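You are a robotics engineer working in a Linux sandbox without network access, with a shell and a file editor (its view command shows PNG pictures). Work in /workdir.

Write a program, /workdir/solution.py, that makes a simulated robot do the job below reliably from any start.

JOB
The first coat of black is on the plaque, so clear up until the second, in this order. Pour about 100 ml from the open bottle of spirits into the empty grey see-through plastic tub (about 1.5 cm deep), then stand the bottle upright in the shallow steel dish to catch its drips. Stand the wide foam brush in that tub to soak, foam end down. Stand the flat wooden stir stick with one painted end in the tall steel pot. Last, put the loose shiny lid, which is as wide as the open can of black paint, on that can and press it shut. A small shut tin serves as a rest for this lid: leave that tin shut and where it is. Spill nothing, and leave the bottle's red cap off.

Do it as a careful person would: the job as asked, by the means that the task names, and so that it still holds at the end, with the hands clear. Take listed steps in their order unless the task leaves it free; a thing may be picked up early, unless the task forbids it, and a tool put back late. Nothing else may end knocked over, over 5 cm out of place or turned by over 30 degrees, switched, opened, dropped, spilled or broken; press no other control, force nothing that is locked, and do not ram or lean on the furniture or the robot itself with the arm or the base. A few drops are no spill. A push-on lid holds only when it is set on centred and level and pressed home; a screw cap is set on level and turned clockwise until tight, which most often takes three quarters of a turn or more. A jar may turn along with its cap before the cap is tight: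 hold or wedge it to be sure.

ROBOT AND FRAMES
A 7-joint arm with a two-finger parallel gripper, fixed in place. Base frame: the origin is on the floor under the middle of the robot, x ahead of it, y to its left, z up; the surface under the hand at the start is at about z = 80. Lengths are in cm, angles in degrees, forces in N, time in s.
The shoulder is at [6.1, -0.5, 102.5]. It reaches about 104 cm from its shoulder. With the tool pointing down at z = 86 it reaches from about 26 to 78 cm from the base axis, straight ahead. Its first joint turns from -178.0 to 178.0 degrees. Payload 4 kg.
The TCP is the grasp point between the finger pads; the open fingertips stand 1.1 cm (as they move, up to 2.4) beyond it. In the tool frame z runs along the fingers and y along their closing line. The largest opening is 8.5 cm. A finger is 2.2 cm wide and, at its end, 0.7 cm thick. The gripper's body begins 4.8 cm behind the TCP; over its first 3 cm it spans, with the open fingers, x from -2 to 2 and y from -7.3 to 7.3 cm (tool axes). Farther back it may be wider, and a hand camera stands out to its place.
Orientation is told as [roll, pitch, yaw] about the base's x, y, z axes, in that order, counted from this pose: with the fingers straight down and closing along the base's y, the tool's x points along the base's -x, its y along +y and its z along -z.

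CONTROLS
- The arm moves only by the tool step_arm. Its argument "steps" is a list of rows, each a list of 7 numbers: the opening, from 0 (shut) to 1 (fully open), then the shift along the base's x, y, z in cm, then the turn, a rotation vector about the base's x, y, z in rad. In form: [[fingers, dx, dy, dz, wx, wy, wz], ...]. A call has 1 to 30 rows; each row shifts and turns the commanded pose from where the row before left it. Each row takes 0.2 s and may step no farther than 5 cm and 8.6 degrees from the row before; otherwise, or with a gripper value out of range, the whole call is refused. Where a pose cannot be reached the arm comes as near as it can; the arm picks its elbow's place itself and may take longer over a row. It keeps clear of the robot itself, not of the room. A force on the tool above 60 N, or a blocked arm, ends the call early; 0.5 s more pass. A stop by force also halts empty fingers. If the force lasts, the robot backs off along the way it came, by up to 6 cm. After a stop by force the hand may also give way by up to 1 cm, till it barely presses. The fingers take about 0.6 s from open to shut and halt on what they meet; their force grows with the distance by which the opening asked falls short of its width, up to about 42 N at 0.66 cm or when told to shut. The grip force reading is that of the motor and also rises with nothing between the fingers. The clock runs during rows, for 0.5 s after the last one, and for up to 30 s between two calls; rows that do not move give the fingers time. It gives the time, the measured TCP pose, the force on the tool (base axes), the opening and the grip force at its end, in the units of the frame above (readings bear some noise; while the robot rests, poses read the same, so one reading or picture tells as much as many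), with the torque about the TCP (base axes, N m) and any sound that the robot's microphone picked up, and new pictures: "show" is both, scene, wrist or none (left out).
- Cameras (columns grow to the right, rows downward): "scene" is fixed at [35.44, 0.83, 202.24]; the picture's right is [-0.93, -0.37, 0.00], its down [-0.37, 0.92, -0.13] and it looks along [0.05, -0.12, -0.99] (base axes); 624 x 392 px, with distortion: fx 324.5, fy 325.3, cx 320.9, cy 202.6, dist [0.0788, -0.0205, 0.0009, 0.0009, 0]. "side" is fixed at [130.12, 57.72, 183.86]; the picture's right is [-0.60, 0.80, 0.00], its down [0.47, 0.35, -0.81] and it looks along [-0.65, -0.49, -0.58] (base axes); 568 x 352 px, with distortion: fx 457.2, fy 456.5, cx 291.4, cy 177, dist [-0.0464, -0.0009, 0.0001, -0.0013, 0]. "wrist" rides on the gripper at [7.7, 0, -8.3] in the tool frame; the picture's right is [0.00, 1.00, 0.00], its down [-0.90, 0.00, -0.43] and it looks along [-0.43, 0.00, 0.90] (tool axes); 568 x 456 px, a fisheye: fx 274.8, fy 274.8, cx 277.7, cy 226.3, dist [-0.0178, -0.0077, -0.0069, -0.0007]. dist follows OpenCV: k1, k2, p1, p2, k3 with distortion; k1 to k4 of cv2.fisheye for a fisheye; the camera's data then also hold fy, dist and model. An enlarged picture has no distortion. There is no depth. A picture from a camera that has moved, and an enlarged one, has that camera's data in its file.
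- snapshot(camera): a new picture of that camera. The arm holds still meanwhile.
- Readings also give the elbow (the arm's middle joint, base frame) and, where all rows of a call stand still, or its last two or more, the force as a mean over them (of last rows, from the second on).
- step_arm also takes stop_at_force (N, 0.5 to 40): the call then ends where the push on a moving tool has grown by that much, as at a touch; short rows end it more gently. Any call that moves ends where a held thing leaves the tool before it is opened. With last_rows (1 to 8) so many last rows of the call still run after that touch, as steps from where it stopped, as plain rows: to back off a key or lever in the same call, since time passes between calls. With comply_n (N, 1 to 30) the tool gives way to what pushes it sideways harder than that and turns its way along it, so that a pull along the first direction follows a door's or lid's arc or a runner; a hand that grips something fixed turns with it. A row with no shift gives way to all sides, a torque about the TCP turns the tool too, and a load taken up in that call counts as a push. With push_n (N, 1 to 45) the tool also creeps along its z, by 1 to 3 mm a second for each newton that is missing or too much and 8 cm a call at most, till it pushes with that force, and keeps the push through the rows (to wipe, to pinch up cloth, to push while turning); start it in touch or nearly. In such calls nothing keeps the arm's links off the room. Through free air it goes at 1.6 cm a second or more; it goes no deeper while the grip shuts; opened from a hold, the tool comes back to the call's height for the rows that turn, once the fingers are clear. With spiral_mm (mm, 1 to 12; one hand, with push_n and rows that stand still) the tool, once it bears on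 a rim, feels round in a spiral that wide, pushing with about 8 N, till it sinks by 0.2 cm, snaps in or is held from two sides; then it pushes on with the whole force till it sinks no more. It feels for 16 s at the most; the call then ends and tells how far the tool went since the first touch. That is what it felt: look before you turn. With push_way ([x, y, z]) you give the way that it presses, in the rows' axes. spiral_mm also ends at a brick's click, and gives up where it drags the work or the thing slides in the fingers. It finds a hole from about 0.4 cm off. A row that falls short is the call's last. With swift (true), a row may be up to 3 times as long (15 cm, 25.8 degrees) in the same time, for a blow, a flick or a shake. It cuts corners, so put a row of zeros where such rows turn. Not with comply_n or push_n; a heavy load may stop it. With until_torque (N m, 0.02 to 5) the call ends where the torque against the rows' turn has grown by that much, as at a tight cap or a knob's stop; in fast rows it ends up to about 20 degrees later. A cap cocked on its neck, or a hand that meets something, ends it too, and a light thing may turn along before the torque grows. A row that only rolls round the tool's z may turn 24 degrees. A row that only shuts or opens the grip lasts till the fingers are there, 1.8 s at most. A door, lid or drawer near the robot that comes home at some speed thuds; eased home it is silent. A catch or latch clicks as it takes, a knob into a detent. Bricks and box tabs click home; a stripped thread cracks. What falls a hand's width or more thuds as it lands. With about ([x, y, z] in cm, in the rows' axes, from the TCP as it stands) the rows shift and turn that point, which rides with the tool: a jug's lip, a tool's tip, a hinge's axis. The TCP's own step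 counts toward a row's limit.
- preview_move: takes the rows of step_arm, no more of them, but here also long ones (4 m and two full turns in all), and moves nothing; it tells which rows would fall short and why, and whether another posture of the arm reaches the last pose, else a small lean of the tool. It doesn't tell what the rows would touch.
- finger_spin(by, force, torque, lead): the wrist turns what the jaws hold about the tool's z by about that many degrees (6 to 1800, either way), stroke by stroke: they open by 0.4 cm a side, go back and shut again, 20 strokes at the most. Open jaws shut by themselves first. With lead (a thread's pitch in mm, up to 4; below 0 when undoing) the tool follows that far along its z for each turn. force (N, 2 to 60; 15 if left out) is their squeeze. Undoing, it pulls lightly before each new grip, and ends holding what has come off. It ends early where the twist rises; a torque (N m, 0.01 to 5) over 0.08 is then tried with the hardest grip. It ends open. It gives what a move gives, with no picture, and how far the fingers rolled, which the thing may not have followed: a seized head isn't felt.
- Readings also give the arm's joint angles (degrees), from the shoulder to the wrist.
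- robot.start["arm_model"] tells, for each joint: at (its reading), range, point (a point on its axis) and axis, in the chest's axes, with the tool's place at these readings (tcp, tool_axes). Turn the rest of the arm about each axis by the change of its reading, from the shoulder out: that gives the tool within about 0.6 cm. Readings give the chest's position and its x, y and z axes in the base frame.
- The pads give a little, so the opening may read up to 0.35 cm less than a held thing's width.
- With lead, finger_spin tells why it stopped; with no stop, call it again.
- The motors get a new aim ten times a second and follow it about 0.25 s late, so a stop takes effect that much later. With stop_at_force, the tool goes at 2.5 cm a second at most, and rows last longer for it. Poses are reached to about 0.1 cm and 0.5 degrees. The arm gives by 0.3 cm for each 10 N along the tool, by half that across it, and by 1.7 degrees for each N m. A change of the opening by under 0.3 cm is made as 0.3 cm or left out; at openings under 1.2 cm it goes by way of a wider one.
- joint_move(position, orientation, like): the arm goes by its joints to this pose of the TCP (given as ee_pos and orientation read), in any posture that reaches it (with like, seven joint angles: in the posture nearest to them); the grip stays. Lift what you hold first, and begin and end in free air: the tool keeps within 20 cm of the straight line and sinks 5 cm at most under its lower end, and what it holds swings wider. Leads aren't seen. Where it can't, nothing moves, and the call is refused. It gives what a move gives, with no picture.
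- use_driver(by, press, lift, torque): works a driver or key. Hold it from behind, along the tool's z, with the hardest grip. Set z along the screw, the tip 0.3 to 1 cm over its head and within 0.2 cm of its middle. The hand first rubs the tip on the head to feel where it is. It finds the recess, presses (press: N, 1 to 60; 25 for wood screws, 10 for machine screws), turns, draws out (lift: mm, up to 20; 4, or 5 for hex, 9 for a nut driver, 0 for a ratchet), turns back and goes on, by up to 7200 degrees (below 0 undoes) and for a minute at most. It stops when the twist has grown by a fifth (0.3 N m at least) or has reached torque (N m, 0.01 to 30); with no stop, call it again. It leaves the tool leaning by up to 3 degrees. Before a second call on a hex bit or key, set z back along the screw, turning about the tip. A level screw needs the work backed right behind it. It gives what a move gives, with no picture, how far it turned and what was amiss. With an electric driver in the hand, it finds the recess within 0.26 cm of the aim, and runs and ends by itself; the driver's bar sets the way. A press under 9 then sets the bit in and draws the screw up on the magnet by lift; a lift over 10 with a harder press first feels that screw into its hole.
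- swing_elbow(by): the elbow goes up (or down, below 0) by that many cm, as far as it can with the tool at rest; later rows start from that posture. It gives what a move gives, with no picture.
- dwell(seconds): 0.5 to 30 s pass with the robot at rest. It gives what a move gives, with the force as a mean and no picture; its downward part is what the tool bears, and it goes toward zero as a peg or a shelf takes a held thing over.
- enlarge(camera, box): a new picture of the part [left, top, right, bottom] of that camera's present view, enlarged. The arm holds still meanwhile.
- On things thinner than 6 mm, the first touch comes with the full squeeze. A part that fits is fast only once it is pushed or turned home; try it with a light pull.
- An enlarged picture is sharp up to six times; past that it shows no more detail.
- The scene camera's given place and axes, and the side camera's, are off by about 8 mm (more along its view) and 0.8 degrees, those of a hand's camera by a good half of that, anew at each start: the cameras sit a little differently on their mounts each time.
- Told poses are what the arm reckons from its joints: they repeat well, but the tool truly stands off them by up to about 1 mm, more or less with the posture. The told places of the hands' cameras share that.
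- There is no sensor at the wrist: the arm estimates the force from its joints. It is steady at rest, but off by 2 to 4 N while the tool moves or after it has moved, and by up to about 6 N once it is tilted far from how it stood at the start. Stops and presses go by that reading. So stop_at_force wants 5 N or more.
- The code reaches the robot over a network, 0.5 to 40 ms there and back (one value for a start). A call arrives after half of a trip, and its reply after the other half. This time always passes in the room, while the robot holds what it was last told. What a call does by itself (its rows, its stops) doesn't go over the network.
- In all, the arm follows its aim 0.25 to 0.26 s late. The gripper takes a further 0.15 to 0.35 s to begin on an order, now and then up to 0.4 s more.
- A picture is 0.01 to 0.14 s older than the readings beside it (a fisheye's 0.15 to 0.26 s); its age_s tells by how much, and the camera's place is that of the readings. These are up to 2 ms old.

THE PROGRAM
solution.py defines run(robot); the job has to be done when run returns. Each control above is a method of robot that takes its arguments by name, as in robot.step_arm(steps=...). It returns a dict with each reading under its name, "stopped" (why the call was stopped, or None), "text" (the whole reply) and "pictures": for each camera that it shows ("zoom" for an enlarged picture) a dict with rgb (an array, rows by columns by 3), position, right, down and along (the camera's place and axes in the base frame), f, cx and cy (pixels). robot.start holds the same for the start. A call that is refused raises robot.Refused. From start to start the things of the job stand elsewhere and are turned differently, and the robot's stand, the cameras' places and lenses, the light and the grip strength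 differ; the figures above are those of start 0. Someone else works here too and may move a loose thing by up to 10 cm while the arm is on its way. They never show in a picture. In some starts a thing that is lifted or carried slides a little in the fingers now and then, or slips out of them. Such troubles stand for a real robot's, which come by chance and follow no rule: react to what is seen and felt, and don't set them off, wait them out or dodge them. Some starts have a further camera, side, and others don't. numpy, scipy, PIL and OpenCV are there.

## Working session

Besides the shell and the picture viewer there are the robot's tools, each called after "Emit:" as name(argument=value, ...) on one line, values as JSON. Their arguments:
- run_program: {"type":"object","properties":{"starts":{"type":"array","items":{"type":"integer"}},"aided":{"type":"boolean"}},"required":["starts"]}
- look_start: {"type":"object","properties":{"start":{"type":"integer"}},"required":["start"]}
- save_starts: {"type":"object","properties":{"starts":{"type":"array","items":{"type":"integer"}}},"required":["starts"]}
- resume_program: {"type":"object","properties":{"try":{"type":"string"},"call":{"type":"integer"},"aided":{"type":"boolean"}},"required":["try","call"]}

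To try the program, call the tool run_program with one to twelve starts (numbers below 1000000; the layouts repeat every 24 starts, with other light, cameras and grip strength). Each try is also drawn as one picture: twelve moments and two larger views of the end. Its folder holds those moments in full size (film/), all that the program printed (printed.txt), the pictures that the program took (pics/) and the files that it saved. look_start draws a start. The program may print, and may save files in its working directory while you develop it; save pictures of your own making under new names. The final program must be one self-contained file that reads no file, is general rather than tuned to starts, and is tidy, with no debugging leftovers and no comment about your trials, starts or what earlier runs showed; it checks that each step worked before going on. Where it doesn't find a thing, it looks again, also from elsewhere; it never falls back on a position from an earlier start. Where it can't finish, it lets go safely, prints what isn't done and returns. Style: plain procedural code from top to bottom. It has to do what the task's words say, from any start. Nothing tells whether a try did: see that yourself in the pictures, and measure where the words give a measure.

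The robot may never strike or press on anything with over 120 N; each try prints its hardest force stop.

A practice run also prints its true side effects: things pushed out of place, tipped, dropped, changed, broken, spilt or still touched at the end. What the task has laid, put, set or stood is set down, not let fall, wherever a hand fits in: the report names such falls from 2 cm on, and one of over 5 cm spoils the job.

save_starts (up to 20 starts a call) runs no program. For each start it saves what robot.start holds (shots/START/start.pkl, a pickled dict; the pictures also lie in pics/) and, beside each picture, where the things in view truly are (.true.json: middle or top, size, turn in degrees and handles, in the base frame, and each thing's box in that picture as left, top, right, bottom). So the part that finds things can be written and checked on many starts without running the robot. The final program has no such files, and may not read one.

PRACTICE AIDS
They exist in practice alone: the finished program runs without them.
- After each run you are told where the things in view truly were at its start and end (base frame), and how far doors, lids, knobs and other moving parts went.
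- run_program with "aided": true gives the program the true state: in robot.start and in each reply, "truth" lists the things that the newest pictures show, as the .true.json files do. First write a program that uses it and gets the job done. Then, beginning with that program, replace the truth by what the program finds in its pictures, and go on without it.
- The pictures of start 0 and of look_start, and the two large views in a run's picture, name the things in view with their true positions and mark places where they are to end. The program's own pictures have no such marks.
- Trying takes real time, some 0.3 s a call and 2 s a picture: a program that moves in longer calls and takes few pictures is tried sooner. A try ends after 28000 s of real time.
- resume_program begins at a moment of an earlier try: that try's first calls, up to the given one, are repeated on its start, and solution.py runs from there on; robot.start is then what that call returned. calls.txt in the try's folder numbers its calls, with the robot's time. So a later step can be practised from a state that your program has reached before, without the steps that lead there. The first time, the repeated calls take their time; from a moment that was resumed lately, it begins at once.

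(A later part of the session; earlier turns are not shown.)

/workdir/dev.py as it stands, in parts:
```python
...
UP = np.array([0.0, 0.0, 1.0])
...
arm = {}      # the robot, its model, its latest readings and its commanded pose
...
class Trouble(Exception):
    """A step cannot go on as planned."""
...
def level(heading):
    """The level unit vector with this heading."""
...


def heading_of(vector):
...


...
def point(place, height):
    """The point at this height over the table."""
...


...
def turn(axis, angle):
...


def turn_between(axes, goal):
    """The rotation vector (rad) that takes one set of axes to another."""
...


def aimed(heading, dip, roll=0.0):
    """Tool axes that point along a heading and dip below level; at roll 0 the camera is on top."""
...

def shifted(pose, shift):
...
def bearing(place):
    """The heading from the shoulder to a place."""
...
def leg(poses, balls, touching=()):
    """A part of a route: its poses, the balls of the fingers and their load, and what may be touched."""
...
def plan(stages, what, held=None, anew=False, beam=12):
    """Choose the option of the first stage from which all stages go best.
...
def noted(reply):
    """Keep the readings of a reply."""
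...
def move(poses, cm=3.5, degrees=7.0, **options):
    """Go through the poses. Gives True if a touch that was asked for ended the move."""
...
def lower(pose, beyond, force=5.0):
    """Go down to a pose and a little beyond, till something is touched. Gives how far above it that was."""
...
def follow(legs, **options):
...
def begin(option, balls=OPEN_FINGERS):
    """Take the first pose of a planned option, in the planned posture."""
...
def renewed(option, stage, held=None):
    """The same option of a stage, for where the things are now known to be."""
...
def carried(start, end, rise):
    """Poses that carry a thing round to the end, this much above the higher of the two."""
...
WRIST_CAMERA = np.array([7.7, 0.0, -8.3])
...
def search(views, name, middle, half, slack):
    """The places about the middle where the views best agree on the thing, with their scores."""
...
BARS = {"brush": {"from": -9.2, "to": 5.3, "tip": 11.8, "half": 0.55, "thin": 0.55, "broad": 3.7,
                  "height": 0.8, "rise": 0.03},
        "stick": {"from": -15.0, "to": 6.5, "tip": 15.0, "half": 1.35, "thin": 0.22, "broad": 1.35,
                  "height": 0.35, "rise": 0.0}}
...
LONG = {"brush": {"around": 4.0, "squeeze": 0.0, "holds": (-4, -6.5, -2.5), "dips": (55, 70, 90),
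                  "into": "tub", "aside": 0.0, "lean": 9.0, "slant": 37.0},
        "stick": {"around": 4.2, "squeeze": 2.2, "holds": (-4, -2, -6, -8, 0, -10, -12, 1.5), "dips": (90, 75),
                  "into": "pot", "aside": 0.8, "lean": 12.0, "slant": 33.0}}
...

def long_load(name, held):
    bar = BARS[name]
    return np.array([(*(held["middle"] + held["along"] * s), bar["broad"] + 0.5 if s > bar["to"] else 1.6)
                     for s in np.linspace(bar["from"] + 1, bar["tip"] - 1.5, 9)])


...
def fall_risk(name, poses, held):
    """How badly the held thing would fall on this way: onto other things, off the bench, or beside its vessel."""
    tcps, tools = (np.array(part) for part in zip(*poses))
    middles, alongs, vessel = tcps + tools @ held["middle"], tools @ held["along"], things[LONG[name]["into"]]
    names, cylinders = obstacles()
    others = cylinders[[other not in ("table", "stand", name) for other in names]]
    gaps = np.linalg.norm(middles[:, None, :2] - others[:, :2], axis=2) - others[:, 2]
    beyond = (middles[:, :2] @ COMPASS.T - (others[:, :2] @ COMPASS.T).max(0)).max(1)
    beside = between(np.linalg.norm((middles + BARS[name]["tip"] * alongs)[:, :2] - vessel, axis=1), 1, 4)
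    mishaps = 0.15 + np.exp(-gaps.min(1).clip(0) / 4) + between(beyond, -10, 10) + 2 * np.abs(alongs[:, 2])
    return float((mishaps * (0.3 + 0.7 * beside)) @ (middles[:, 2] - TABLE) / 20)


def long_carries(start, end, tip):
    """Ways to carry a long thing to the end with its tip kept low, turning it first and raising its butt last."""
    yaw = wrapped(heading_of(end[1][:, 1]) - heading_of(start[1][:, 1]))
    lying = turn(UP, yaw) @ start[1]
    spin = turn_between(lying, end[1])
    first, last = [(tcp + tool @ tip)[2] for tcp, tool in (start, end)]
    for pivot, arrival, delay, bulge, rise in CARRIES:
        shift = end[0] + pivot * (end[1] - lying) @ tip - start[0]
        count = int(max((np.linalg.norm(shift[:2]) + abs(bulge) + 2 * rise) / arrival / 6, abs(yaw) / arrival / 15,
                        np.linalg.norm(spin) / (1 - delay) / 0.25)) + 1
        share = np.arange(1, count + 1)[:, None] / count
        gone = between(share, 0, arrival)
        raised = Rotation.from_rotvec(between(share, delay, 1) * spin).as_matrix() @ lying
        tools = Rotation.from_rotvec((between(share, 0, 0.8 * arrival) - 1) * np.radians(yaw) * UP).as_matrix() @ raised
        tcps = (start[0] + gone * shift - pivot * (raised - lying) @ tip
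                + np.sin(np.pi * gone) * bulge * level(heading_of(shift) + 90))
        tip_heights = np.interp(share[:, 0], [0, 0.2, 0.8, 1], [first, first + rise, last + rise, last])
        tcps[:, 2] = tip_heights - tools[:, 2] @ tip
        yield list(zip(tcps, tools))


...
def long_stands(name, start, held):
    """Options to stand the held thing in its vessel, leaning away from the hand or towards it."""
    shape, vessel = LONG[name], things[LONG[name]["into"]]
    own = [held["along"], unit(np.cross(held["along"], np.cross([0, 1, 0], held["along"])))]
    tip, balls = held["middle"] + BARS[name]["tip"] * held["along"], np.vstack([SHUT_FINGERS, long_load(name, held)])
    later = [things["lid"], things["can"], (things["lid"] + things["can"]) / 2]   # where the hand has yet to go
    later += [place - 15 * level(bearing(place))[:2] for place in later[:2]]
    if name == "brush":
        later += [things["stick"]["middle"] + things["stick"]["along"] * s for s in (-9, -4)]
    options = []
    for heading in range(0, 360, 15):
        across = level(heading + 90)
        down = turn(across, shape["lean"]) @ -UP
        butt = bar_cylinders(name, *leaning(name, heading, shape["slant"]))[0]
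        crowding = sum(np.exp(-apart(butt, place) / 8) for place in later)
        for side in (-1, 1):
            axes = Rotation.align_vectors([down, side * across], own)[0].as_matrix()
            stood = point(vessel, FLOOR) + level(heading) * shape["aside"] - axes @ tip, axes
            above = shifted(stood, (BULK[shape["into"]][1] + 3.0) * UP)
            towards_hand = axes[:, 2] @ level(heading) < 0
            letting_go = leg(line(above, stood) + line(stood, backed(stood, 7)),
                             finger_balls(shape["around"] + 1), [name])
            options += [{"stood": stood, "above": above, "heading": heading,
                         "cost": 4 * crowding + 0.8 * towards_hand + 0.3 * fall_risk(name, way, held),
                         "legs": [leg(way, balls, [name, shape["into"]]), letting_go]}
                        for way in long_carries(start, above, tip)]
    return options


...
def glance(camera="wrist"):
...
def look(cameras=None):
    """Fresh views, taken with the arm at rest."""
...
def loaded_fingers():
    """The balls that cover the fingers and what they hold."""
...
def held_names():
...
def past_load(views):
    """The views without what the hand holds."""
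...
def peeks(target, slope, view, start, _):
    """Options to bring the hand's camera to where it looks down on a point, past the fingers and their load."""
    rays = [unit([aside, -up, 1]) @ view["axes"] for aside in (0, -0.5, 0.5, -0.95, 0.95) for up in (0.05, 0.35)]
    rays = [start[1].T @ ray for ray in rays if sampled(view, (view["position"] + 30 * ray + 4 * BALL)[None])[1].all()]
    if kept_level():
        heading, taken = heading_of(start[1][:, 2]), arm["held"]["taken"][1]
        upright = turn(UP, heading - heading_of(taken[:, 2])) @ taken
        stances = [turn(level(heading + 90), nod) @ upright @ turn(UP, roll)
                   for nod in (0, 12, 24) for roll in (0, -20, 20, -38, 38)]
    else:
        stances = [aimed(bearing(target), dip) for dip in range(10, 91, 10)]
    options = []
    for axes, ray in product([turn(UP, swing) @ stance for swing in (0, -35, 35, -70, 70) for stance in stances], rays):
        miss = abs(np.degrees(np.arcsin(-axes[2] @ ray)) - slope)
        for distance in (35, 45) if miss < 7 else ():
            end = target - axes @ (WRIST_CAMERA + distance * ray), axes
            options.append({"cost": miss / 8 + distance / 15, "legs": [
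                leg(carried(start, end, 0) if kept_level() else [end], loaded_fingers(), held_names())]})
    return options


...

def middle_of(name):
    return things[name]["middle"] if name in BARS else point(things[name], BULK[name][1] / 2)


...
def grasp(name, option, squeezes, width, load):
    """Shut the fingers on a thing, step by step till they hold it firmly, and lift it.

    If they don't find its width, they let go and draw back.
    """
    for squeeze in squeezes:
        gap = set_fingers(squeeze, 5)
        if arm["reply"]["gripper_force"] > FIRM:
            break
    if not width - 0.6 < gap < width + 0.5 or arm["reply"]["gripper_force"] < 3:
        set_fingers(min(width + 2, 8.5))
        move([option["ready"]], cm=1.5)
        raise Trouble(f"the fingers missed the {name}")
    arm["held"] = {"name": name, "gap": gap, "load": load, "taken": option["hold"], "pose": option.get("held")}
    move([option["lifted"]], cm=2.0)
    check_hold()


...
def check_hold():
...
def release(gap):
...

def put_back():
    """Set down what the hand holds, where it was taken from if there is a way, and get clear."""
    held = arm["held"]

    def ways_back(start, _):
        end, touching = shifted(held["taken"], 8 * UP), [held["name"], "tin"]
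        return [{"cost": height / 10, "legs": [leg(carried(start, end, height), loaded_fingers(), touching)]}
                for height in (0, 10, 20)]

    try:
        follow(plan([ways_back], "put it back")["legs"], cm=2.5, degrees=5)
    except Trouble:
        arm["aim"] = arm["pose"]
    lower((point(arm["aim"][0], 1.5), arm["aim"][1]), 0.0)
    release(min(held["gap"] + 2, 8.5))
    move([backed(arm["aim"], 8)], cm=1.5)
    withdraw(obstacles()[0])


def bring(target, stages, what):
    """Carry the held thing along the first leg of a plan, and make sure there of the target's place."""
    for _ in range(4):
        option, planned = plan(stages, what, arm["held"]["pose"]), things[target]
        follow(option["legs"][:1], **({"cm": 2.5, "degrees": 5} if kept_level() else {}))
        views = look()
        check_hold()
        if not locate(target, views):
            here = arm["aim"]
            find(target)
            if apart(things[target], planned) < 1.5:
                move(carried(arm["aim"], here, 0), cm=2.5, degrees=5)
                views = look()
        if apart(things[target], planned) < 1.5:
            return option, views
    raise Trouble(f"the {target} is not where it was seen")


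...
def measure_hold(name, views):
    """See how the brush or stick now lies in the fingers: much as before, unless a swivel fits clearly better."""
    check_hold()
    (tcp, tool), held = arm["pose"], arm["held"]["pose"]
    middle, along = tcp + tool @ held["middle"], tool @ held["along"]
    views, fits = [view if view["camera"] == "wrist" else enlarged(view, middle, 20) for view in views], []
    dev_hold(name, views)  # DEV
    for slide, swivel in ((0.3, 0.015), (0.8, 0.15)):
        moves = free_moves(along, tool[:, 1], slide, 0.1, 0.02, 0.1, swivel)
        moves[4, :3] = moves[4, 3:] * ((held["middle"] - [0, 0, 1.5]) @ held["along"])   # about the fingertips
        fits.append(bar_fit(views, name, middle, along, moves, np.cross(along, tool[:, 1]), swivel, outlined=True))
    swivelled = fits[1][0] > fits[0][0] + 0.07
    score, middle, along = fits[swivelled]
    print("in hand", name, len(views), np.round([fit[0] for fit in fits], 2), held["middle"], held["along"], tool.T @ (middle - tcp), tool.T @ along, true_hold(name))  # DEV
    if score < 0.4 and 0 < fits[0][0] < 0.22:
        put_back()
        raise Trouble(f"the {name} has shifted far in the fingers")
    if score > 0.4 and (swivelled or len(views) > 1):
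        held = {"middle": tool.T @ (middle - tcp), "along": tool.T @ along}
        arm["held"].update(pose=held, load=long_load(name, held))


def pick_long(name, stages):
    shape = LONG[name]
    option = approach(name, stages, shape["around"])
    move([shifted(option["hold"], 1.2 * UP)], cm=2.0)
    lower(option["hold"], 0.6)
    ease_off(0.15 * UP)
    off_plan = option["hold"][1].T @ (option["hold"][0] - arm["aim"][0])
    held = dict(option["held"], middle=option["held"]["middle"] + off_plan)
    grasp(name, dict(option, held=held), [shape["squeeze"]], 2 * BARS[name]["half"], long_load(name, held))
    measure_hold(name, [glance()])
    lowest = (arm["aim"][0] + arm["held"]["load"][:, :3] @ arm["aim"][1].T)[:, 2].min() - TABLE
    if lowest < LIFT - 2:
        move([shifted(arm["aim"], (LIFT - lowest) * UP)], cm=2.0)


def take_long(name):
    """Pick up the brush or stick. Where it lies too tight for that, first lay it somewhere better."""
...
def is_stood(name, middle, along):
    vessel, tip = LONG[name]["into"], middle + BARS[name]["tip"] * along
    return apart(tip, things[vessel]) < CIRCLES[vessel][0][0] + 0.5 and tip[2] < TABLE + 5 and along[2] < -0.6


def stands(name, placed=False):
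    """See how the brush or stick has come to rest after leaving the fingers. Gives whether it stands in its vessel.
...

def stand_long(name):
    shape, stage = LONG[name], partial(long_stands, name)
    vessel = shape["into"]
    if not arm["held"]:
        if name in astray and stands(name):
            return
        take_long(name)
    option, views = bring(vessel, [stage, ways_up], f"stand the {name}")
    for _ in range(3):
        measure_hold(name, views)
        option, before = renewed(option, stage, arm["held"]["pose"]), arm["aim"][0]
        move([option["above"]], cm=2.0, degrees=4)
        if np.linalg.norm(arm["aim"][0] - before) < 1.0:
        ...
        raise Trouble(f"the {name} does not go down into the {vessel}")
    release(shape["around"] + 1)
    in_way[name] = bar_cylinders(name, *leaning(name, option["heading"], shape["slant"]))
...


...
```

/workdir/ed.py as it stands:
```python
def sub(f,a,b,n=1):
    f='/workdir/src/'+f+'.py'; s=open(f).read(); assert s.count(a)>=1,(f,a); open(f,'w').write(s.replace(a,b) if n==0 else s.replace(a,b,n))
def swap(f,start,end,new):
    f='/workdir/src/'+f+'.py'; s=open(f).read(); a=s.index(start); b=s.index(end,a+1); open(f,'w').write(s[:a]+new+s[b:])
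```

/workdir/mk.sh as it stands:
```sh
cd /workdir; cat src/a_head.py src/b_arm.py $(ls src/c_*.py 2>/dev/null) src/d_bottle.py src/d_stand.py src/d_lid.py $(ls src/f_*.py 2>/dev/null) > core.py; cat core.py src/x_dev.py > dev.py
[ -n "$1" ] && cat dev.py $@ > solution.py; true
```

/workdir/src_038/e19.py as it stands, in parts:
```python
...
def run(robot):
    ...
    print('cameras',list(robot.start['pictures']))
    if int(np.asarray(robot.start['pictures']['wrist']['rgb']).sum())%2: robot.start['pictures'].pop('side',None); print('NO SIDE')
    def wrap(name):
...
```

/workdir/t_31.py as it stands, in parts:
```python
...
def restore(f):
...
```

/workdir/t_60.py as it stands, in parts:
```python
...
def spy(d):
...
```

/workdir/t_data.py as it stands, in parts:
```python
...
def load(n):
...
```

```bash
cd /workdir && python - <<'E'
from ed import *
swap('f_1look','''    if kept_level():
        heading, taken''','def middle_of','''    if arm["held"]:
        heading, taken = heading_of(start[1][:, 2]), arm["held"]["taken"][1]
        upright = turn(UP, heading - heading_of(taken[:, 2])) @ taken if kept_level() else start[1]
        stances = [turn(level(heading + 90), nod) @ upright @ turn(UP, roll)
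                   for nod in range(0, 25 if kept_level() else 85, 12) for roll in (0, -20, 20, -38, 38)]
    else:
        stances = [aimed(bearing(target), dip) for dip in range(10, 91, 10)]
    options = []
    for axes, ray in product([turn(UP, swing) @ stance for swing in (0, -35, 35, -70, 70) for stance in stances], rays):
        miss = abs(np.degrees(np.arcsin(-axes[2] @ ray)) - slope)
        for distance in (35, 45) if miss < 7 else ():
            end = target - axes @ (WRIST_CAMERA + distance * ray), axes
            way = carried(start, end, 0 if kept_level() else 3) if arm["held"] else [end]
            options.append({"cost": miss / 8 + distance / 15, "legs": [leg(way, loaded_fingers(), held_names())]})
    return options


def peek(target, slope=58):
    """Move to where the hand's camera sees a point well, and give fresh views."""
    view = past_load([glance()])[0]
    option = plan([partial(peeks, target, slope, view)], "look from nearby", anew=not arm["held"])
    if arm["held"]:
        follow(option["legs"], cm=2.5, degrees=5)
    else:
        begin(option)
    return look()


''')
swap('f_2steps','def put_back():','    lower((point(arm["aim"][0], 1.5)','''def carry_back(end, touching):
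    """Carry the held thing back to a pose where it has been."""
    def ways_back(start, _):
        return [{"cost": rise / 10, "legs": [leg(carried(start, end, rise), loaded_fingers(), held_names() + touching)]}
                for rise in (0, 10, 20)]

    follow(plan([ways_back], "carry it back")["legs"], cm=2.5, degrees=5)


def put_back():
    """Set down what the hand holds, where it was taken from if there is a way, and get clear."""
    held = arm["held"]
    try:
        carry_back(shifted(held["taken"], 8 * UP), ["tin"])
    except Trouble:
        arm["aim"] = arm["pose"]
''')
sub('f_2steps','''                move(carried(arm["aim"], here, 0), cm=2.5, degrees=5)
''','''                carry_back(here, [target])
''')
sub('f_2steps','''    """See how the brush or stick now lies in the fingers: much as before, unless a swivel fits clearly better."""
''','''    """See how the brush or stick now lies in the fingers. Gives how far its tip is from where it was taken to be.

    It lies much as before, unless a swivel fits clearly better.
    """
''')
swap('f_2steps','''    if score > 0.4 and (swivelled or''','def pick_long','''    if score > 0.4 and (swivelled or len(views) > 1):
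        now = {"middle": tool.T @ (middle - tcp), "along": tool.T @ along}
        arm["held"].update(pose=now, load=long_load(name, now))
    return float(np.linalg.norm(tip_of(name, **arm["held"]["pose"]) - tip_of(name, **held)))


''')
sub('f_2steps','''    vessel, tip = LONG[name]["into"], middle + BARS[name]["tip"] * along
''','''    vessel, tip = LONG[name]["into"], tip_of(name, middle, along)
''')
sub('d_stand','''def long_load(name, held):''','''def tip_of(name, middle, along):
    return middle + BARS[name]["tip"] * along


def long_load(name, held):''')
sub('d_stand','''np.linalg.norm((middles + BARS[name]["tip"] * alongs)[:, :2] - vessel''','''np.linalg.norm(tip_of(name, middles, alongs)[:, :2] - vessel''')
sub('d_stand','''tip, balls = held["middle"] + BARS[name]["tip"] * held["along"], np''','''tip, balls = tip_of(name, **held), np''')
sub('d_stand','''[first, first + rise, last + rise, last]''','''[first, max(first, last) + rise, last + rise, last]''')
swap('f_2steps','def stand_long(name):','    release(shape["around"] + 1)','''def bring_over(name):
    """Bring the held brush or stick over its vessel, however it now lies in the fingers. Gives the way to stand it."""
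    stages, what = [partial(long_stands, name), ways_up], f"stand the {name}"
    option, views = bring(LONG[name]["into"], stages, what)
    for _ in range(4):
        if measure_hold(name, views) < 1.5:
            option = renewed(option, stages[0], arm["held"]["pose"])
            move([option["above"]], cm=2.0, degrees=4)
            return option
        option = plan(stages, what, arm["held"]["pose"])
        follow(option["legs"][:1], cm=2.5, degrees=5)
        views = look()
    put_back()
    raise Trouble(f"the {name} keeps shifting in the fingers")


def stand_long(name):
    shape, vessel = LONG[name], LONG[name]["into"]
    if not arm["held"]:
        if name in astray and stands(name):
            return
        take_long(name)
    option = bring_over(name)
    at_rim = move([shifted(option["stood"], 6 * UP)], cm=0.5, stop_at_force=7.0)
    if at_rim or lower(option["stood"], -0.4, 6.0) > 3:
        move([shifted(option["above"], 3 * UP)], cm=1.5)
        arm["held"]["stops"] += 1
        if arm["held"]["stops"] > 1:
            put_back()
        raise Trouble(f"the {name} does not go down into the {vessel}")
    print("lowered", name, round(arm["pose"][0][2] - option["stood"][0][2], 2))  # DEV
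    check_hold()
''')
sub('f_2steps','''    arm["held"] = {"name": name, "gap": gap, "load": load, "taken": option["hold"], "pose": option.get("held")}
''','''    arm["held"] = {"name": name, "gap": gap, "load": load, "taken": option["hold"], "pose": option.get("held"),
                   "stops": 0}
''')
E
sh fin.sh; cat t_31.py | head -20; grep -n "def restore" -A8 t_31.py
```

```text
unused []
2091 lines; long: []
import dev, pickle, time
from dev import *
def restore(f):
    th,iw,mo,se,sp,a=pickle.load(open(f,'rb'))[:6]
    for d,s in ((things,th),(in_way,iw),(mounts,mo),(seen,se),(spirits,sp),(arm,a)): d.clear(); d.update(s)
if __name__=='__main__':
    np.set_printoptions(suppress=True,precision=1,linewidth=160)
    restore('runs/024_start50/state_131.pkl')
    o=plan([partial(long_grips,'brush')],'x',anew=True); print(o['posture'],arm['joints'],arm['range'].T)
    tcp,tool=o['legs'][0]['poses'][0]; g=settle(o['posture'][None],tcp[None],tool[None],6)[0][0]
    t=time.time(); r=posture_route(g,OPEN_FINGERS); print(r,time.time()-t)
    names,cyl=obstacles(); b=leg([],OPEN_FINGERS)['balls'][None]
    for q in (arm['joints'],g):
        print([(n,round(clearances(q[None],b,True,c[None])[0][0],1)) for n,c in zip(names,cyl) if clearances(q[None],b,True,c[None])[0][0]<8])
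3:def restore(f):
4-    th,iw,mo,se,sp,a=pickle.load(open(f,'rb'))[:6]
5-    for d,s in ((things,th),(in_way,iw),(mounts,mo),(seen,se),(spirits,sp),(arm,a)): d.clear(); d.update(s)
6-if __name__=='__main__':
7-    np.set_printoptions(suppress=True,precision=1,linewidth=160)
8-    restore('runs/024_start50/state_131.pkl')
9-    o=plan([partial(long_grips,'brush')],'x',anew=True); print(o['posture'],arm['joints'],arm['range'].T)
10-    tcp,tool=o['legs'][0]['poses'][0]; g=settle(o['posture'][None],tcp[None],tool[None],6)[0][0]
11-    t=time.time(); r=posture_route(g,OPEN_FINGERS); print(r,time.time()-t)
```

```bash
cd /workdir && cat > t_86.py <<'E'
from t_60 import *
cv2.setNumThreads(1)
for n,f in enumerate(sorted(glob.glob('runs/037*/holds.pkl')+glob.glob('runs/040*/holds.pkl'))):
    if n%2!=int(sys.argv[1]): continue
    d=os.path.dirname(f); S=spy(d); done=set(); out=[]
    st=sorted(int(re.search(r'state_(\d+)',s)[1]) for s in glob.glob(d+'/state_*'))
    for h in pickle.load(open(f,'rb')):
        if len(h['views'])<2 or h['name'] in done: continue
        done.add(h['name'])
        c=min(S,key=lambda c:np.linalg.norm(np.array(S[c]['ee_pos'])-h['pose'][0]))
        restore(f"{d}/state_{max(s for s in st if s<c)}.pkl"); noted(S[c]); arm['aim']=arm['pose']; arm['held']=h['held']
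        v=h['views'][0]; v['colour']=np.asarray(v['rgb'],np.float32)/v['white']; view=past_load([v])[0]
        t=time.time()
        try:
            o=plan([partial(peeks,middle_of(LONG[h['name']]['into']),58,view)],'peek'); e=o['legs'][0]['poses'][-1]
            out.append(f"{h['name']} {o['total']:.1f} {np.linalg.norm(e[0]-arm['aim'][0]):.0f}cm {np.degrees(np.linalg.norm(turn_between(e[1],arm['aim'][1]))):.0f}deg z{e[0][2]-80:.0f} {time.time()-t:.1f}s")
        except NoWay as e: out.append(h['name']+' NOWAY')
    print(d[5:],' | '.join(out))
E
(python t_86.py 0 > /tmp/a0 & python t_86.py 1 > /tmp/a1; wait) 2>&1 | tail; sort /tmp/a0 /tmp/a1
```

```text
037_start164 brush 3.4 15cm 48deg z28 1.4s | stick 2.7 23cm 50deg z24 1.7s
037_start165 brush 3.5 20cm 40deg z24 2.1s | stick 2.9 26cm 50deg z24 1.8s
037_start166 brush 3.1 13cm 31deg z30 1.6s | stick 3.1 23cm 52deg z25 2.1s
037_start167 brush 3.1 13cm 32deg z30 1.4s
037_start168 brush 3.4 15cm 48deg z28 1.3s | stick 3.1 18cm 94deg z26 0.6s
037_start170 brush 4.5 13cm 41deg z29 1.3s | stick 3.9 15cm 105deg z26 1.2s
037_start171 brush 3.4 15cm 48deg z28 1.3s | stick 3.0 16cm 48deg z29 1.5s
037_start172 brush 3.3 15cm 48deg z28 1.4s | stick 3.0 17cm 59deg z29 1.5s
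037_start173 brush 3.1 13cm 32deg z30 1.5s | stick 3.1 19cm 80deg z28 1.0s
037_start174 brush 3.3 23cm 52deg z24 1.6s | stick 2.9 22cm 50deg z23 1.7s
037_start175 brush 3.2 13cm 32deg z30 1.5s | stick 3.0 20cm 83deg z25 1.6s
037_start176 brush 3.1 13cm 32deg z30 1.6s | stick 3.1 19cm 59deg z29 1.7s
040_start132 brush 3.4 15cm 48deg z28 1.4s | stick 2.9 24cm 50deg z23 1.6s
040_start167 brush 3.1 13cm 32deg z30 1.6s | stick 3.2 14cm 56deg z32 1.1s
040_start181 brush 3.5 13cm 32deg z30 1.4s | stick 3.2 13cm 56deg z32 1.0s
040_start182 brush 3.5 22cm 71deg z24 1.7s | stick 3.2 10cm 61deg z32 1.1s
040_start183 brush 3.4 16cm 42deg z28 1.6s | stick 3.1 19cm 73deg z28 0.9s
040_start184 brush 3.3 20cm 74deg z25 1.7s | stick 3.3 21cm 56deg z30 1.1s
040_start185 brush 3.7 17cm 86deg z26 0.4s | stick 3.0 18cm 59deg z29 1.4s
040_start186 brush 3.1 13cm 32deg z30 1.7s | stick 3.1 18cm 59deg z29 1.6s
040_start187 brush 3.5 15cm 48deg z28 1.4s | stick 3.0 17cm 59deg z29 1.4s
040_start188 brush 3.4 15cm 48deg z28 1.5s | stick 2.7 23cm 50deg z24 1.7s
040_start189 brush 3.5 15cm 48deg z28 1.2s | stick 3.2 18cm 73deg z28 0.9s
040_start190 brush 3.1 13cm 31deg z30 1.6s | stick 3.1 23cm 52deg z25 2.1s
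```

```bash
cd /workdir && sed "s/if int(np.asarray(robot.start\['pictures'\]\['wrist'\]\['rgb'\]).sum())%2:/if True:/" src/e19.py > src/e22.py && sh mk.sh src/e22.py && grep -c "if True: robot.start" solution.py
```

```text
1
```

Emit:
run_program(starts=[167,183,187,191,192,194,195,196,197,198,199,200], aided=true)

```text
start 167: the program ran to its end; ended at 553 s after 348 calls; force stops 0; side effects: none; picture: runs/041_start167/film.png
truly, at the start (base frame, cm): spirits bottle middle [69.4, -16.0, 92.1], turned -23.0 degrees; rinsing tub middle [49.8, -34.9, 84.7], turned 124.0 degrees; dish top [58.3, 8.0, 80.4], turned 126.0 degrees; wide foam brush middle [31.9, -47.7, 80.8], turned 17.0 degrees; stir stick middle [44.7, -26.2, 80.2], turned 36.0 degrees; brush pot middle [9.3, -52.1, 85.2], turned 118.0 degrees; black enamel can middle [60.3, -47.0, 85.4], turned 120.0 degrees; black enamel can lid middle [19.8, -33.9, 87.9], turned -135.0 degrees; small enamel tin middle [19.8, -33.9, 83.5], turned -135.0 degrees; wide foam brush head middle [39.9, -45.3, 81.1]
truly, at the end (base frame, cm): spirits bottle middle [58.5, 7.9, 92.5], turned -21.0 degrees; rinsing tub middle [49.8, -34.9, 84.7], turned 124.0 degrees; dish top [58.3, 8.0, 80.4], turned 126.0 degrees; wide foam brush middle [48.8, -38.0, 92.0], turned 74.0 degrees; stir stick middle [5.0, -54.4, 93.2], turned 28.0 degrees; brush pot middle [9.3, -52.1, 85.2], turned 118.0 degrees; black enamel can middle [60.3, -47.0, 85.4], turned 120.0 degrees; black enamel can lid middle [60.3, -47.0, 90.8], turned -104.0 degrees; wide foam brush head middle [49.4, -36.0, 83.9]; paint can key middle [74.1, -67.3, 80.3], turned -135.0 degrees; dust rag middle [83.8, -29.6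, 80.3], its own corners [[82.7, -10.5, 80.3], [65.3, -29.9, 80.4], [84.7, -47.7, 80.3], [102.0, -28.3, 80.4]], 100% lying open
truly, parts that move: desk fan vanes turns from 0 (shut) to 180 (open) degrees: 0 at the start, 0 to 0 on the way, 0 at the end; turntable tray turns from 0 (shut) to 360 (open) degrees: -0 at the start, -0 to -0 on the way, -0 at the end; desk fan speed dial turns from 0 (shut) to 120 (open) degrees: 0 at the start, 0 to 0 on the way, 0 at the end

start 183: the program ran to its end; ended at 506 s after 308 calls; force stops 0; side effects: none; picture: runs/041_start183/film.png
truly, at the start (base frame, cm): spirits bottle middle [82.6, -8.0, 92.1], turned 179.0 degrees; rinsing tub middle [66.5, -18.8, 84.7], turned 158.0 degrees; dish top [60.7, 18.2, 80.4], turned -46.0 degrees; wide foam brush middle [44.0, -36.6, 80.8], turned 99.0 degrees; stir stick middle [48.0, -23.1, 80.2], turned -61.0 degrees; brush pot middle [5.3, -59.0, 85.2], turned -45.0 degrees; black enamel can middle [66.6, -60.2, 85.4], turned 119.0 degrees; black enamel can lid middle [30.4, -30.4, 87.9], turned -135.0 degrees
truly, at the end (base frame, cm): spirits bottle middle [60.8, 18.4, 92.5], turned -163.0 degrees; rinsing tub middle [66.5, -18.8, 84.7], turned 158.0 degrees; dish top [60.7, 18.2, 80.4], turned -46.0 degrees; wide foam brush middle [66.5, -22.1, 91.9], turned 91.0 degrees; stir stick middle [10.0, -60.4, 93.1], turned 165.0 degrees; brush pot middle [5.3, -59.0, 85.2], turned -45.0 degrees; black enamel can middle [66.6, -60.2, 85.4], turned 119.0 degrees; black enamel can lid middle [66.6, -60.2, 90.8], turned -152.0 degrees; paint can key middle [84.8, -63.7, 80.3], turned -135.0 degrees; wide foam brush head middle [66.5, -19.7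, 83.9]
truly, parts that move: left table drawer slides from 0 (shut) to 320 (open) mm: 0 at the start, 0 to 0 on the way, 0 at the end; turntable tray turns from 0 (shut) to 360 (open) degrees: -0 at the start, -0 to -0 on the way, -0 at the end

start 187: the program ran to its end; ended at 425 s after 265 calls; force stops 0; side effects: none; picture: runs/041_start187/film.png
truly, at the start (base frame, cm): spirits bottle middle [62.2, -21.8, 92.1], turned -142.0 degrees; rinsing tub middle [44.1, -33.6, 84.7], turned 14.0 degrees; dish top [52.8, 4.6, 80.4], turned -110.0 degrees; wide foam brush middle [22.3, -47.6, 80.8], turned -81.0 degrees; stir stick middle [45.3, -19.8, 80.2], turned -135.0 degrees; brush pot middle [1.5, -43.1, 85.2], turned 149.0 degrees; black enamel can middle [64.2, -57.4, 85.4], turned -160.0 degrees; black enamel can lid middle [23.3, -30.4, 87.9], turned -135.0 degrees; small enamel tin middle [23.3, -30.4, 83.5], turned -135.0 degrees
truly, at the end (base frame, cm): spirits bottle middle [52.8, 4.6, 92.5], turned -130.0 degrees; rinsing tub middle [44.1, -33.6, 84.7], turned 14.0 degrees; dish top [52.8, 4.6, 80.4], turned -110.0 degrees; wide foam brush middle [47.9, -31.8, 90.0], turned -154.0 degrees; stir stick middle [4.4, -46.9, 93.1], turned 127.0 degrees; brush pot middle [1.5, -43.1, 85.2], turned 149.0 degrees; black enamel can middle [64.2, -57.4, 85.4], turned -160.0 degrees; black enamel can lid middle [64.2, -57.4, 90.8], turned -160.0 degrees; paint can key middle [77.7, -63.7, 80.3], turned -135.0 degrees; wide foam brush head middle [43.5, -34.0, 83.3]
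truly, parts that move: turntable tray turns from 0 (shut) to 360 (open) degrees: -0 at the start, -0 to -0 on the way, -0 at the end; desk fan speed dial turns from 0 (shut) to 120 (open) degrees: 0 at the start, 0 to 0 on the way, 0 at the end

start 191: the program ran to its end; ended at 710 s after 424 calls; force stops 0; side effects: none; picture: runs/041_start191/film.png
truly, at the start (base frame, cm): spirits bottle middle [69.4, -16.0, 92.1], turned -23.0 degrees; rinsing tub middle [49.8, -34.9, 84.7], turned 124.0 degrees; dish top [58.3, 8.0, 80.4], turned 126.0 degrees; wide foam brush middle [31.9, -47.7, 80.8], turned 17.0 degrees; stir stick middle [44.7, -26.2, 80.2], turned 36.0 degrees; brush pot middle [9.3, -52.1, 85.2], turned 118.0 degrees; black enamel can middle [60.3, -47.0, 85.4], turned 120.0 degrees; black enamel can lid middle [19.8, -33.9, 87.9], turned -135.0 degrees; small enamel tin middle [19.8, -33.9, 83.5], turned -135.0 degrees
truly, at the end (base frame, cm): spirits bottle middle [58.6, 7.8, 92.5], turned -21.0 degrees; rinsing tub middle [49.7, -34.9, 84.7], turned 124.0 degrees; dish top [58.3, 8.0, 80.4], turned 126.0 degrees; wide foam brush middle [48.2, -39.0, 90.0], turned 68.0 degrees; stir stick middle [5.0, -54.3, 93.2], turned 27.0 degrees; brush pot middle [9.3, -52.1, 85.2], turned 118.0 degrees; black enamel can middle [60.3, -47.0, 85.4], turned 120.0 degrees; black enamel can lid middle [60.3, -47.0, 90.8], turned -83.0 degrees; wide foam brush head middle [50.1, -34.5, 83.3]; paint can key middle [74.1, -67.3, 80.3], turned -135.0 degrees; dust rag middle [83.8, -29.6, 80.3], its own corners [[82.7, -10.5, 80.3], [65.3, -29.9, 80.4], [84.7, -47.7, 80.3], [102.0, -28.3, 80.4]], 100% lying open
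truly, parts that move: desk fan vanes turns from 0 (shut) to 180 (open) degrees: 0 at the start, 0 to 0 on the way, 0 at the end; turntable tray turns from 0 (shut) to 360 (open) degrees: -0 at the start, -0 to -0 on the way, -0 at the end; desk fan speed dial turns from 0 (shut) to 120 (open) degrees: 0 at the start, 0 to 0 on the way, 0 at the end

start 192: the program ran to its end; ended at 429 s after 275 calls; force stops 0; side effects: none; picture: runs/041_start192/film.png
truly, at the start (base frame, cm): spirits bottle middle [59.1, 28.1, 92.1], turned -37.0 degrees; rinsing tub middle [55.2, 4.0, 84.7], turned 128.0 degrees; dish top [30.5, 14.7, 80.4], turned -19.0 degrees; wide foam brush middle [61.3, -28.2, 80.8], turned -114.0 degrees; stir stick middle [46.0, -2.0, 80.2], turned -90.0 degrees; brush pot middle [27.5, -49.2, 85.2], turned -129.0 degrees; black enamel can middle [80.4, -13.8, 85.4], turned -111.0 degrees; steel parts dish middle [30.5, 14.7, 82.0], turned -19.0 degrees; black enamel can lid middle [38.0, -25.0, 87.9], turned -90.0 degrees
truly, at the end (base frame, cm): spirits bottle middle [30.5, 14.8, 92.5], turned -67.0 degrees; rinsing tub middle [55.2, 4.0, 84.7], turned 128.0 degrees; dish top [30.5, 14.7, 80.4], turned -19.0 degrees; wide foam brush middle [56.2, 8.2, 89.9], turned -103.0 degrees; stir stick middle [32.3, -49.6, 93.1], turned 175.0 degrees; brush pot middle [27.5, -49.2, 85.2], turned -129.0 degrees; black enamel can middle [80.5, -13.8, 85.4], turned -111.0 degrees; black enamel can lid middle [80.5, -13.8, 90.8], turned -103.0 degrees; paint can key middle [100.0, -10.2, 80.3], turned -90.0 degrees; wide foam brush head middle [55.1, 3.2, 83.3]
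truly, parts that move: desk fan vanes turns from 0 (shut) to 180 (open) degrees: 0 at the start, 0 to 0 on the way, 0 at the end; turntable tray turns from 0 (shut) to 360 (open) degrees: -0 at the start, -0 to -0 on the way, -0 at the end

start 194: the program ran to its end; ended at 478 s after 309 calls; force stops 0; side effects: none; picture: runs/041_start194/film.png
truly, at the start (base frame, cm): spirits bottle middle [60.4, 52.6, 92.1], turned 118.0 degrees; rinsing tub middle [64.1, 17.1, 84.7], turned -16.0 degrees; dish top [33.5, 36.2, 80.4], turned -177.0 degrees; wide foam brush middle [53.0, -0.4, 80.8], turned 57.0 degrees; stir stick middle [48.0, 28.6, 80.2], turned 79.0 degrees; brush pot middle [31.8, -12.4, 85.2], turned -108.0 degrees; black enamel can middle [85.1, 6.7, 85.4], turned -48.0 degrees; black enamel can lid middle [38.0, 5.0, 87.9], turned -90.0 degrees; small enamel tin middle [38.0, 5.0, 83.5], turned -90.0 degrees; wide foam brush head middle [57.6, 6.5, 81.1]; turntable tray middle [58.4, -33.9, 85.1], turned to -0.0 degrees (shut 0.0, open 360.0)
truly, at the end (base frame, cm): spirits bottle middle [33.4, 36.7, 92.5], turned -142.0 degrees; rinsing tub middle [64.1, 17.1, 84.7], turned -16.0 degrees; dish top [33.5, 36.2, 80.4], turned -177.0 degrees; wide foam brush middle [61.3, 20.3, 90.0], turned -50.0 degrees; stir stick middle [32.3, -17.2, 93.1], turned 97.0 degrees; brush pot middle [31.8, -12.4, 85.2], turned -108.0 degrees; black enamel can middle [85.2, 6.7, 85.4], turned -48.0 degrees; black enamel can lid middle [85.2, 6.7, 90.8], turned -36.0 degrees; wide foam brush head middle [64.5, 16.5, 83.2]; paint can key middle [100.0, 19.8, 80.3], turned -90.0 degrees; half-painted plaque middle [78.7, -31.0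, 82.8], turned -68.0 degrees; scrap pine board middle [79.9, -30.1, 80.9], turned -68.0 degrees
truly, parts that move: turntable tray turns from 0 (shut) to 360 (open) degrees: -0 at the start, -0 to -0 on the way, -0 at the end

start 195: the program ran to its end; ended at 424 s after 268 calls; force stops 0; side effects: none; picture: runs/041_start195/film.png
truly, at the start (base frame, cm): spirits bottle middle [67.9, -15.7, 92.1], turned -141.0 degrees; rinsing tub middle [61.2, -27.3, 84.7], turned 145.0 degrees; dish top [49.8, 3.4, 80.4], turned -31.0 degrees; wide foam brush middle [42.7, -41.5, 80.8], turned 4.0 degrees; stir stick middle [52.3, -19.8, 80.2], turned -135.0 degrees; brush pot middle [7.8, -33.9, 85.2], turned -28.0 degrees; black enamel can middle [63.3, -55.6, 85.4], turned -50.0 degrees; black enamel can lid middle [30.4, -30.4, 87.9], turned -135.0 degrees; small enamel tin middle [30.4, -30.4, 83.5], turned -135.0 degrees
truly, at the end (base frame, cm): spirits bottle middle [49.7, 3.3, 92.5], turned -122.0 degrees; rinsing tub middle [61.2, -27.3, 84.7], turned 145.0 degrees; dish top [49.8, 3.4, 80.4], turned -31.0 degrees; wide foam brush middle [61.5, -32.0, 90.5], turned 94.0 degrees; stir stick middle [11.9, -36.5, 93.1], turned 150.0 degrees; brush pot middle [7.8, -33.9, 85.2], turned -28.0 degrees; black enamel can middle [63.4, -55.8, 85.4], turned -50.0 degrees; black enamel can lid middle [63.4, -55.8, 90.8], turned -81.0 degrees; paint can key middle [84.8, -63.7, 80.3], turned -135.0 degrees; wide foam brush head middle [61.2, -27.4, 83.5]; lid middle [30.4, -30.4, 87.3], turned -135.0 degrees
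truly, parts that move: middle table drawer slides from 0 (shut) to 320 (open) mm: 0 at the start, 0 to 0 on the way, 0 at the end; turntable tray turns from 0 (shut) to 360 (open) degrees: -0 at the start, -0 to -0 on the way, -0 at the end

start 196: the program ran to its end; ended at 426 s after 276 calls; force stops 0; side effects: none; picture: runs/041_start196/film.png
truly, at the start (base frame, cm): spirits bottle middle [77.7, -8.4, 92.1], turned 46.0 degrees; rinsing tub middle [60.3, -27.4, 84.7], turned 48.0 degrees; dish top [52.5, 12.8, 80.4], turned 60.0 degrees; wide foam brush middle [42.3, -36.1, 80.8], turned 22.0 degrees; stir stick middle [53.7, -10.6, 80.2], turned -136.0 degrees; brush pot middle [1.3, -39.6, 85.2], turned -170.0 degrees; black enamel can middle [58.7, -48.1, 85.4], turned -13.0 degrees; black enamel can lid middle [26.9, -26.9, 87.9], turned -135.0 degrees; small enamel tin middle [26.9, -26.9, 83.5], turned -135.0 degrees; wide foam brush head middle [50.1, -33.0, 81.1]
truly, at the end (base frame, cm): spirits bottle middle [52.9, 12.7, 92.5], turned 45.0 degrees; rinsing tub middle [60.3, -27.4, 84.7], turned 48.0 degrees; dish top [52.5, 12.8, 80.4], turned 60.0 degrees; wide foam brush middle [60.1, -29.7, 92.3], turned 89.0 degrees; stir stick middle [4.5, -43.2, 93.2], turned 132.0 degrees; brush pot middle [1.3, -39.6, 85.2], turned -170.0 degrees; black enamel can middle [58.8, -48.2, 85.4], turned -13.0 degrees; black enamel can lid middle [58.8, -48.2, 90.8], turned -166.0 degrees; wide foam brush head middle [60.2, -28.8, 84.0]; paint can key middle [81.2, -60.2, 80.3], turned -135.0 degrees; lid middle [26.9, -26.9, 87.3], turned -135.0 degrees; small enamel tin middle [26.9, -26.9, 83.5], turned -135.0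 degrees
truly, parts that move: left table drawer slides from 0 (shut) to 320 (open) mm: 0 at the start, 0 to 0 on the way, 0 at the end; turntable tray turns from 0 (shut) to 360 (open) degrees: -0 at the start, -0 to -0 on the way, -0 at the end; middle table drawer slides from 0 (shut) to 320 (open) mm: 0 at the start, 0 to 0 on the way, 0 at the end

start 197: the program ran to its end; ended at 423 s after 272 calls; force stops 0; side effects: none; picture: runs/041_start197/film.png
truly, at the start (base frame, cm): spirits bottle middle [60.5, -26.8, 92.1], turned 147.0 degrees; rinsing tub middle [50.1, -35.1, 84.7], turned -95.0 degrees; dish top [53.0, 14.2, 80.4], turned -121.0 degrees; wide foam brush middle [25.0, -44.6, 80.8], turned -166.0 degrees; stir stick middle [45.3, -19.8, 80.2], turned -135.0 degrees; brush pot middle [4.6, -49.1, 85.2], turned -72.0 degrees; black enamel can middle [57.4, -63.3, 85.4], turned 53.0 degrees; black enamel can lid middle [23.3, -30.4, 87.9], turned -135.0 degrees; wide foam brush head middle [16.9, -46.6, 81.1]; small enamel tin middle [23.3, -30.4, 83.5], turned -135.0 degrees; turntable tray middle [10.3, -72.3, 85.1], turned to -0.0 degrees (shut 0.0, open 360.0)
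truly, at the end (base frame, cm): spirits bottle middle [53.1, 14.3, 92.5], turned -155.0 degrees; rinsing tub middle [50.1, -35.1, 84.7], turned -95.0 degrees; dish top [53.0, 14.2, 80.4], turned -121.0 degrees; wide foam brush middle [53.7, -32.8, 89.8], turned -146.0 degrees; stir stick middle [9.0, -51.1, 93.1], turned 156.0 degrees; brush pot middle [4.6, -49.1, 85.2], turned -72.0 degrees; black enamel can middle [57.6, -63.5, 85.4], turned 53.0 degrees; black enamel can lid middle [57.6, -63.5, 90.8], turned -165.0 degrees; paint can key middle [77.7, -63.7, 80.3], turned -135.0 degrees; wide foam brush head middle [49.4, -35.6, 83.3]; half-painted plaque middle [26.7, -84.6, 82.8], turned -113.0 degrees; scrap pine board middle [28.2, -84.8, 80.9], turned -113.0 degrees
truly, parts that move: turntable tray turns from 0 (shut) to 360 (open) degrees: -0 at the start, -0 to -0 on the way, -0 at the end; desk fan speed dial turns from 0 (shut) to 120 (open) degrees: 0 at the start, 0 to 0 on the way, 0 at the end; left table drawer slides from 0 (shut) to 320 (open) mm: 0 at the start, 0 to 0 on the way, 0 at the end

start 198: the program ran to its end; ended at 511 s after 306 calls; force stops 0; side effects: none; picture: runs/041_start198/film.png
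truly, at the start (base frame, cm): spirits bottle middle [57.6, -25.4, 92.1], turned 134.0 degrees; rinsing tub middle [46.9, -31.3, 84.7], turned -20.0 degrees; dish top [57.6, 2.8, 80.4], turned 49.0 degrees; wide foam brush middle [23.0, -53.4, 80.8], turned 29.0 degrees; stir stick middle [33.1, -32.0, 80.2], turned 140.0 degrees; brush pot middle [5.2, -43.4, 85.2], turned 22.0 degrees; black enamel can middle [59.7, -63.6, 85.4], turned -64.0 degrees; black enamel can lid middle [19.8, -33.9, 87.9], turned -135.0 degrees
truly, at the end (base frame, cm): spirits bottle middle [57.8, 2.7, 92.5], turned -176.0 degrees; rinsing tub middle [46.9, -31.3, 84.7], turned -20.0 degrees; dish top [57.6, 2.8, 80.4], turned 49.0 degrees; wide foam brush middle [50.9, -28.9, 90.5], turned -148.0 degrees; stir stick middle [9.6, -45.4, 93.1], turned 156.0 degrees; brush pot middle [5.2, -43.4, 85.2], turned 22.0 degrees; black enamel can middle [59.8, -63.7, 85.4], turned -64.0 degrees; black enamel can lid middle [59.8, -63.7, 90.8], turned -62.0 degrees; paint can key middle [74.1, -67.3, 80.3], turned -135.0 degrees; wide foam brush head middle [47.1, -31.2, 83.5]
truly, parts that move: desk fan vanes turns from 0 (shut) to 180 (open) degrees: 0 at the start, 0 to 0 on the way, 0 at the end; turntable tray turns from 0 (shut) to 360 (open) degrees: -0 at the start, -0 to -0 on the way, -0 at the end; desk fan speed dial turns from 0 (shut) to 120 (open) degrees: 0 at the start, 0 to 0 on the way, 0 at the end

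start 199: the program ran to its end; ended at 420 s after 289 calls; force stops 0; side effects: none; picture: runs/041_start199/film.png
truly, at the start (base frame, cm): spirits bottle middle [64.8, -13.0, 92.1], turned 39.0 degrees; rinsing tub middle [56.9, -26.6, 84.7], turned -76.0 degrees; dish top [47.7, 6.4, 80.4], turned 97.0 degrees; wide foam brush middle [20.7, -53.0, 80.8], turned -168.0 degrees; stir stick middle [41.2, -25.7, 80.2], turned -134.0 degrees; brush pot middle [4.7, -31.5, 85.2], turned -72.0 degrees; black enamel can middle [49.4, -53.8, 85.4], turned -121.0 degrees; steel parts dish middle [47.7, 6.4, 82.0], turned 97.0 degrees; black enamel can lid middle [23.3, -30.4, 87.9], turned -135.0 degrees; small enamel tin middle [23.3, -30.4, 83.5], turned -135.0 degrees
truly, at the end (base frame, cm): spirits bottle middle [47.7, 6.3, 92.5], turned 46.0 degrees; rinsing tub middle [56.9, -26.6, 84.7], turned -76.0 degrees; dish top [47.7, 6.4, 80.4], turned 97.0 degrees; wide foam brush middle [60.7, -24.7, 89.8], turned -151.0 degrees; stir stick middle [0.4, -33.8, 93.1], turned 28.0 degrees; brush pot middle [4.7, -31.5, 85.2], turned -72.0 degrees; black enamel can middle [49.4, -53.8, 85.4], turned -121.0 degrees; black enamel can lid middle [49.4, -53.8, 90.8], turned -71.0 degrees; wide foam brush head middle [56.3, -27.1, 83.2]; lid middle [23.3, -30.4, 87.3], turned -135.0 degrees; paint can key middle [77.7, -63.7, 80.3], turned -135.0 degrees; small enamel tin middle [23.3, -30.4, 83.5], turned -135.0 degrees; half-painted plaque middle [26.7, -84.6, 82.8], turned -113.0 degrees
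truly, parts that move: turntable tray turns from 0 (shut) to 360 (open) degrees: 0 at the start, 0 to 0 on the way, 0 at the end; middle table drawer slides from 0 (shut) to 320 (open) mm: 0 at the start, 0 to 0 on the way, 0 at the end

start 200: the program ran to its end; ended at 454 s after 291 calls; force stops 0; side effects: none; picture: runs/041_start200/film.png
truly, at the start (base frame, cm): spirits bottle middle [69.0, -12.0, 92.1], turned -135.0 degrees; rinsing tub middle [58.3, -25.1, 84.7], turned 16.0 degrees; dish top [49.6, 12.7, 80.4], turned -158.0 degrees; wide foam brush middle [36.8, -40.6, 80.8], turned -163.0 degrees; stir stick middle [48.8, -16.3, 80.2], turned -135.0 degrees; brush pot middle [9.3, -33.9, 85.2], turned -19.0 degrees; black enamel can middle [71.8, -51.4, 85.4], turned 1.0 degrees; black enamel can lid middle [26.9, -26.9, 87.9], turned -135.0 degrees; small enamel tin middle [26.9, -26.9, 83.5], turned -135.0 degrees; wide foam brush head middle [28.8, -43.1, 81.1]; turntable tray middle [13.8, -68.8, 85.1], turned to -0.0 degrees (shut 0.0, open 360.0)
truly, at the end (base frame, cm): spirits bottle middle [49.6, 12.7, 92.5], turned -123.0 degrees; rinsing tub middle [58.3, -25.1, 84.7], turned 16.0 degrees; dish top [49.6, 12.7, 80.4], turned -158.0 degrees; wide foam brush middle [62.2, -23.3, 90.0], turned -154.0 degrees; stir stick middle [13.8, -35.7, 93.1], turned 158.0 degrees; brush pot middle [9.3, -33.9, 85.2], turned -19.0 degrees; black enamel can middle [72.0, -51.6, 85.4], turned 1.0 degrees; black enamel can lid middle [72.0, -51.6, 90.8], turned -76.0 degrees; paint can key middle [81.2, -60.2, 80.3], turned -135.0 degrees; wide foam brush head middle [57.7, -25.5, 83.3]; desk fan vanes middle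 [112.5, -50.6, 106.5], turned to 0.0 degrees (shut 0.0, open 180.0); dust rag middle [90.9, -22.5, 80.3], its own corners [[89.7, -3.4, 80.3], [72.4, -22.8, 80.4], [91.8, -40.6, 80.3], [109.1, -21.2, 80.4]], 100% lying open; desk fan speed dial middle [109.8, -51.5, 84.7], turned to 0.0 degrees (shut 0.0, open 120.0)
truly, parts that move: turntable tray turns from 0 (shut) to 360 (open) degrees: -0 at the start, -0 to -0 on the way, -0 at the end; desk fan speed dial turns from 0 (shut) to 120 (open) degrees: 0 at the start, 0 to 0 on the way, 0 at the end; left table drawer slides from 0 (shut) to 320 (open) mm: 0 at the start, 0 to 0 on the way, 0 at the end; middle table drawer slides from 0 (shut) to 320 (open) mm: 0 at the start, 0 to 0 on the way, 0 at the end; desk fan vanes turns from 0 (shut) to 180 (open) degrees: 0 at the start, 0 to 0 on the way, 0 at the end
```

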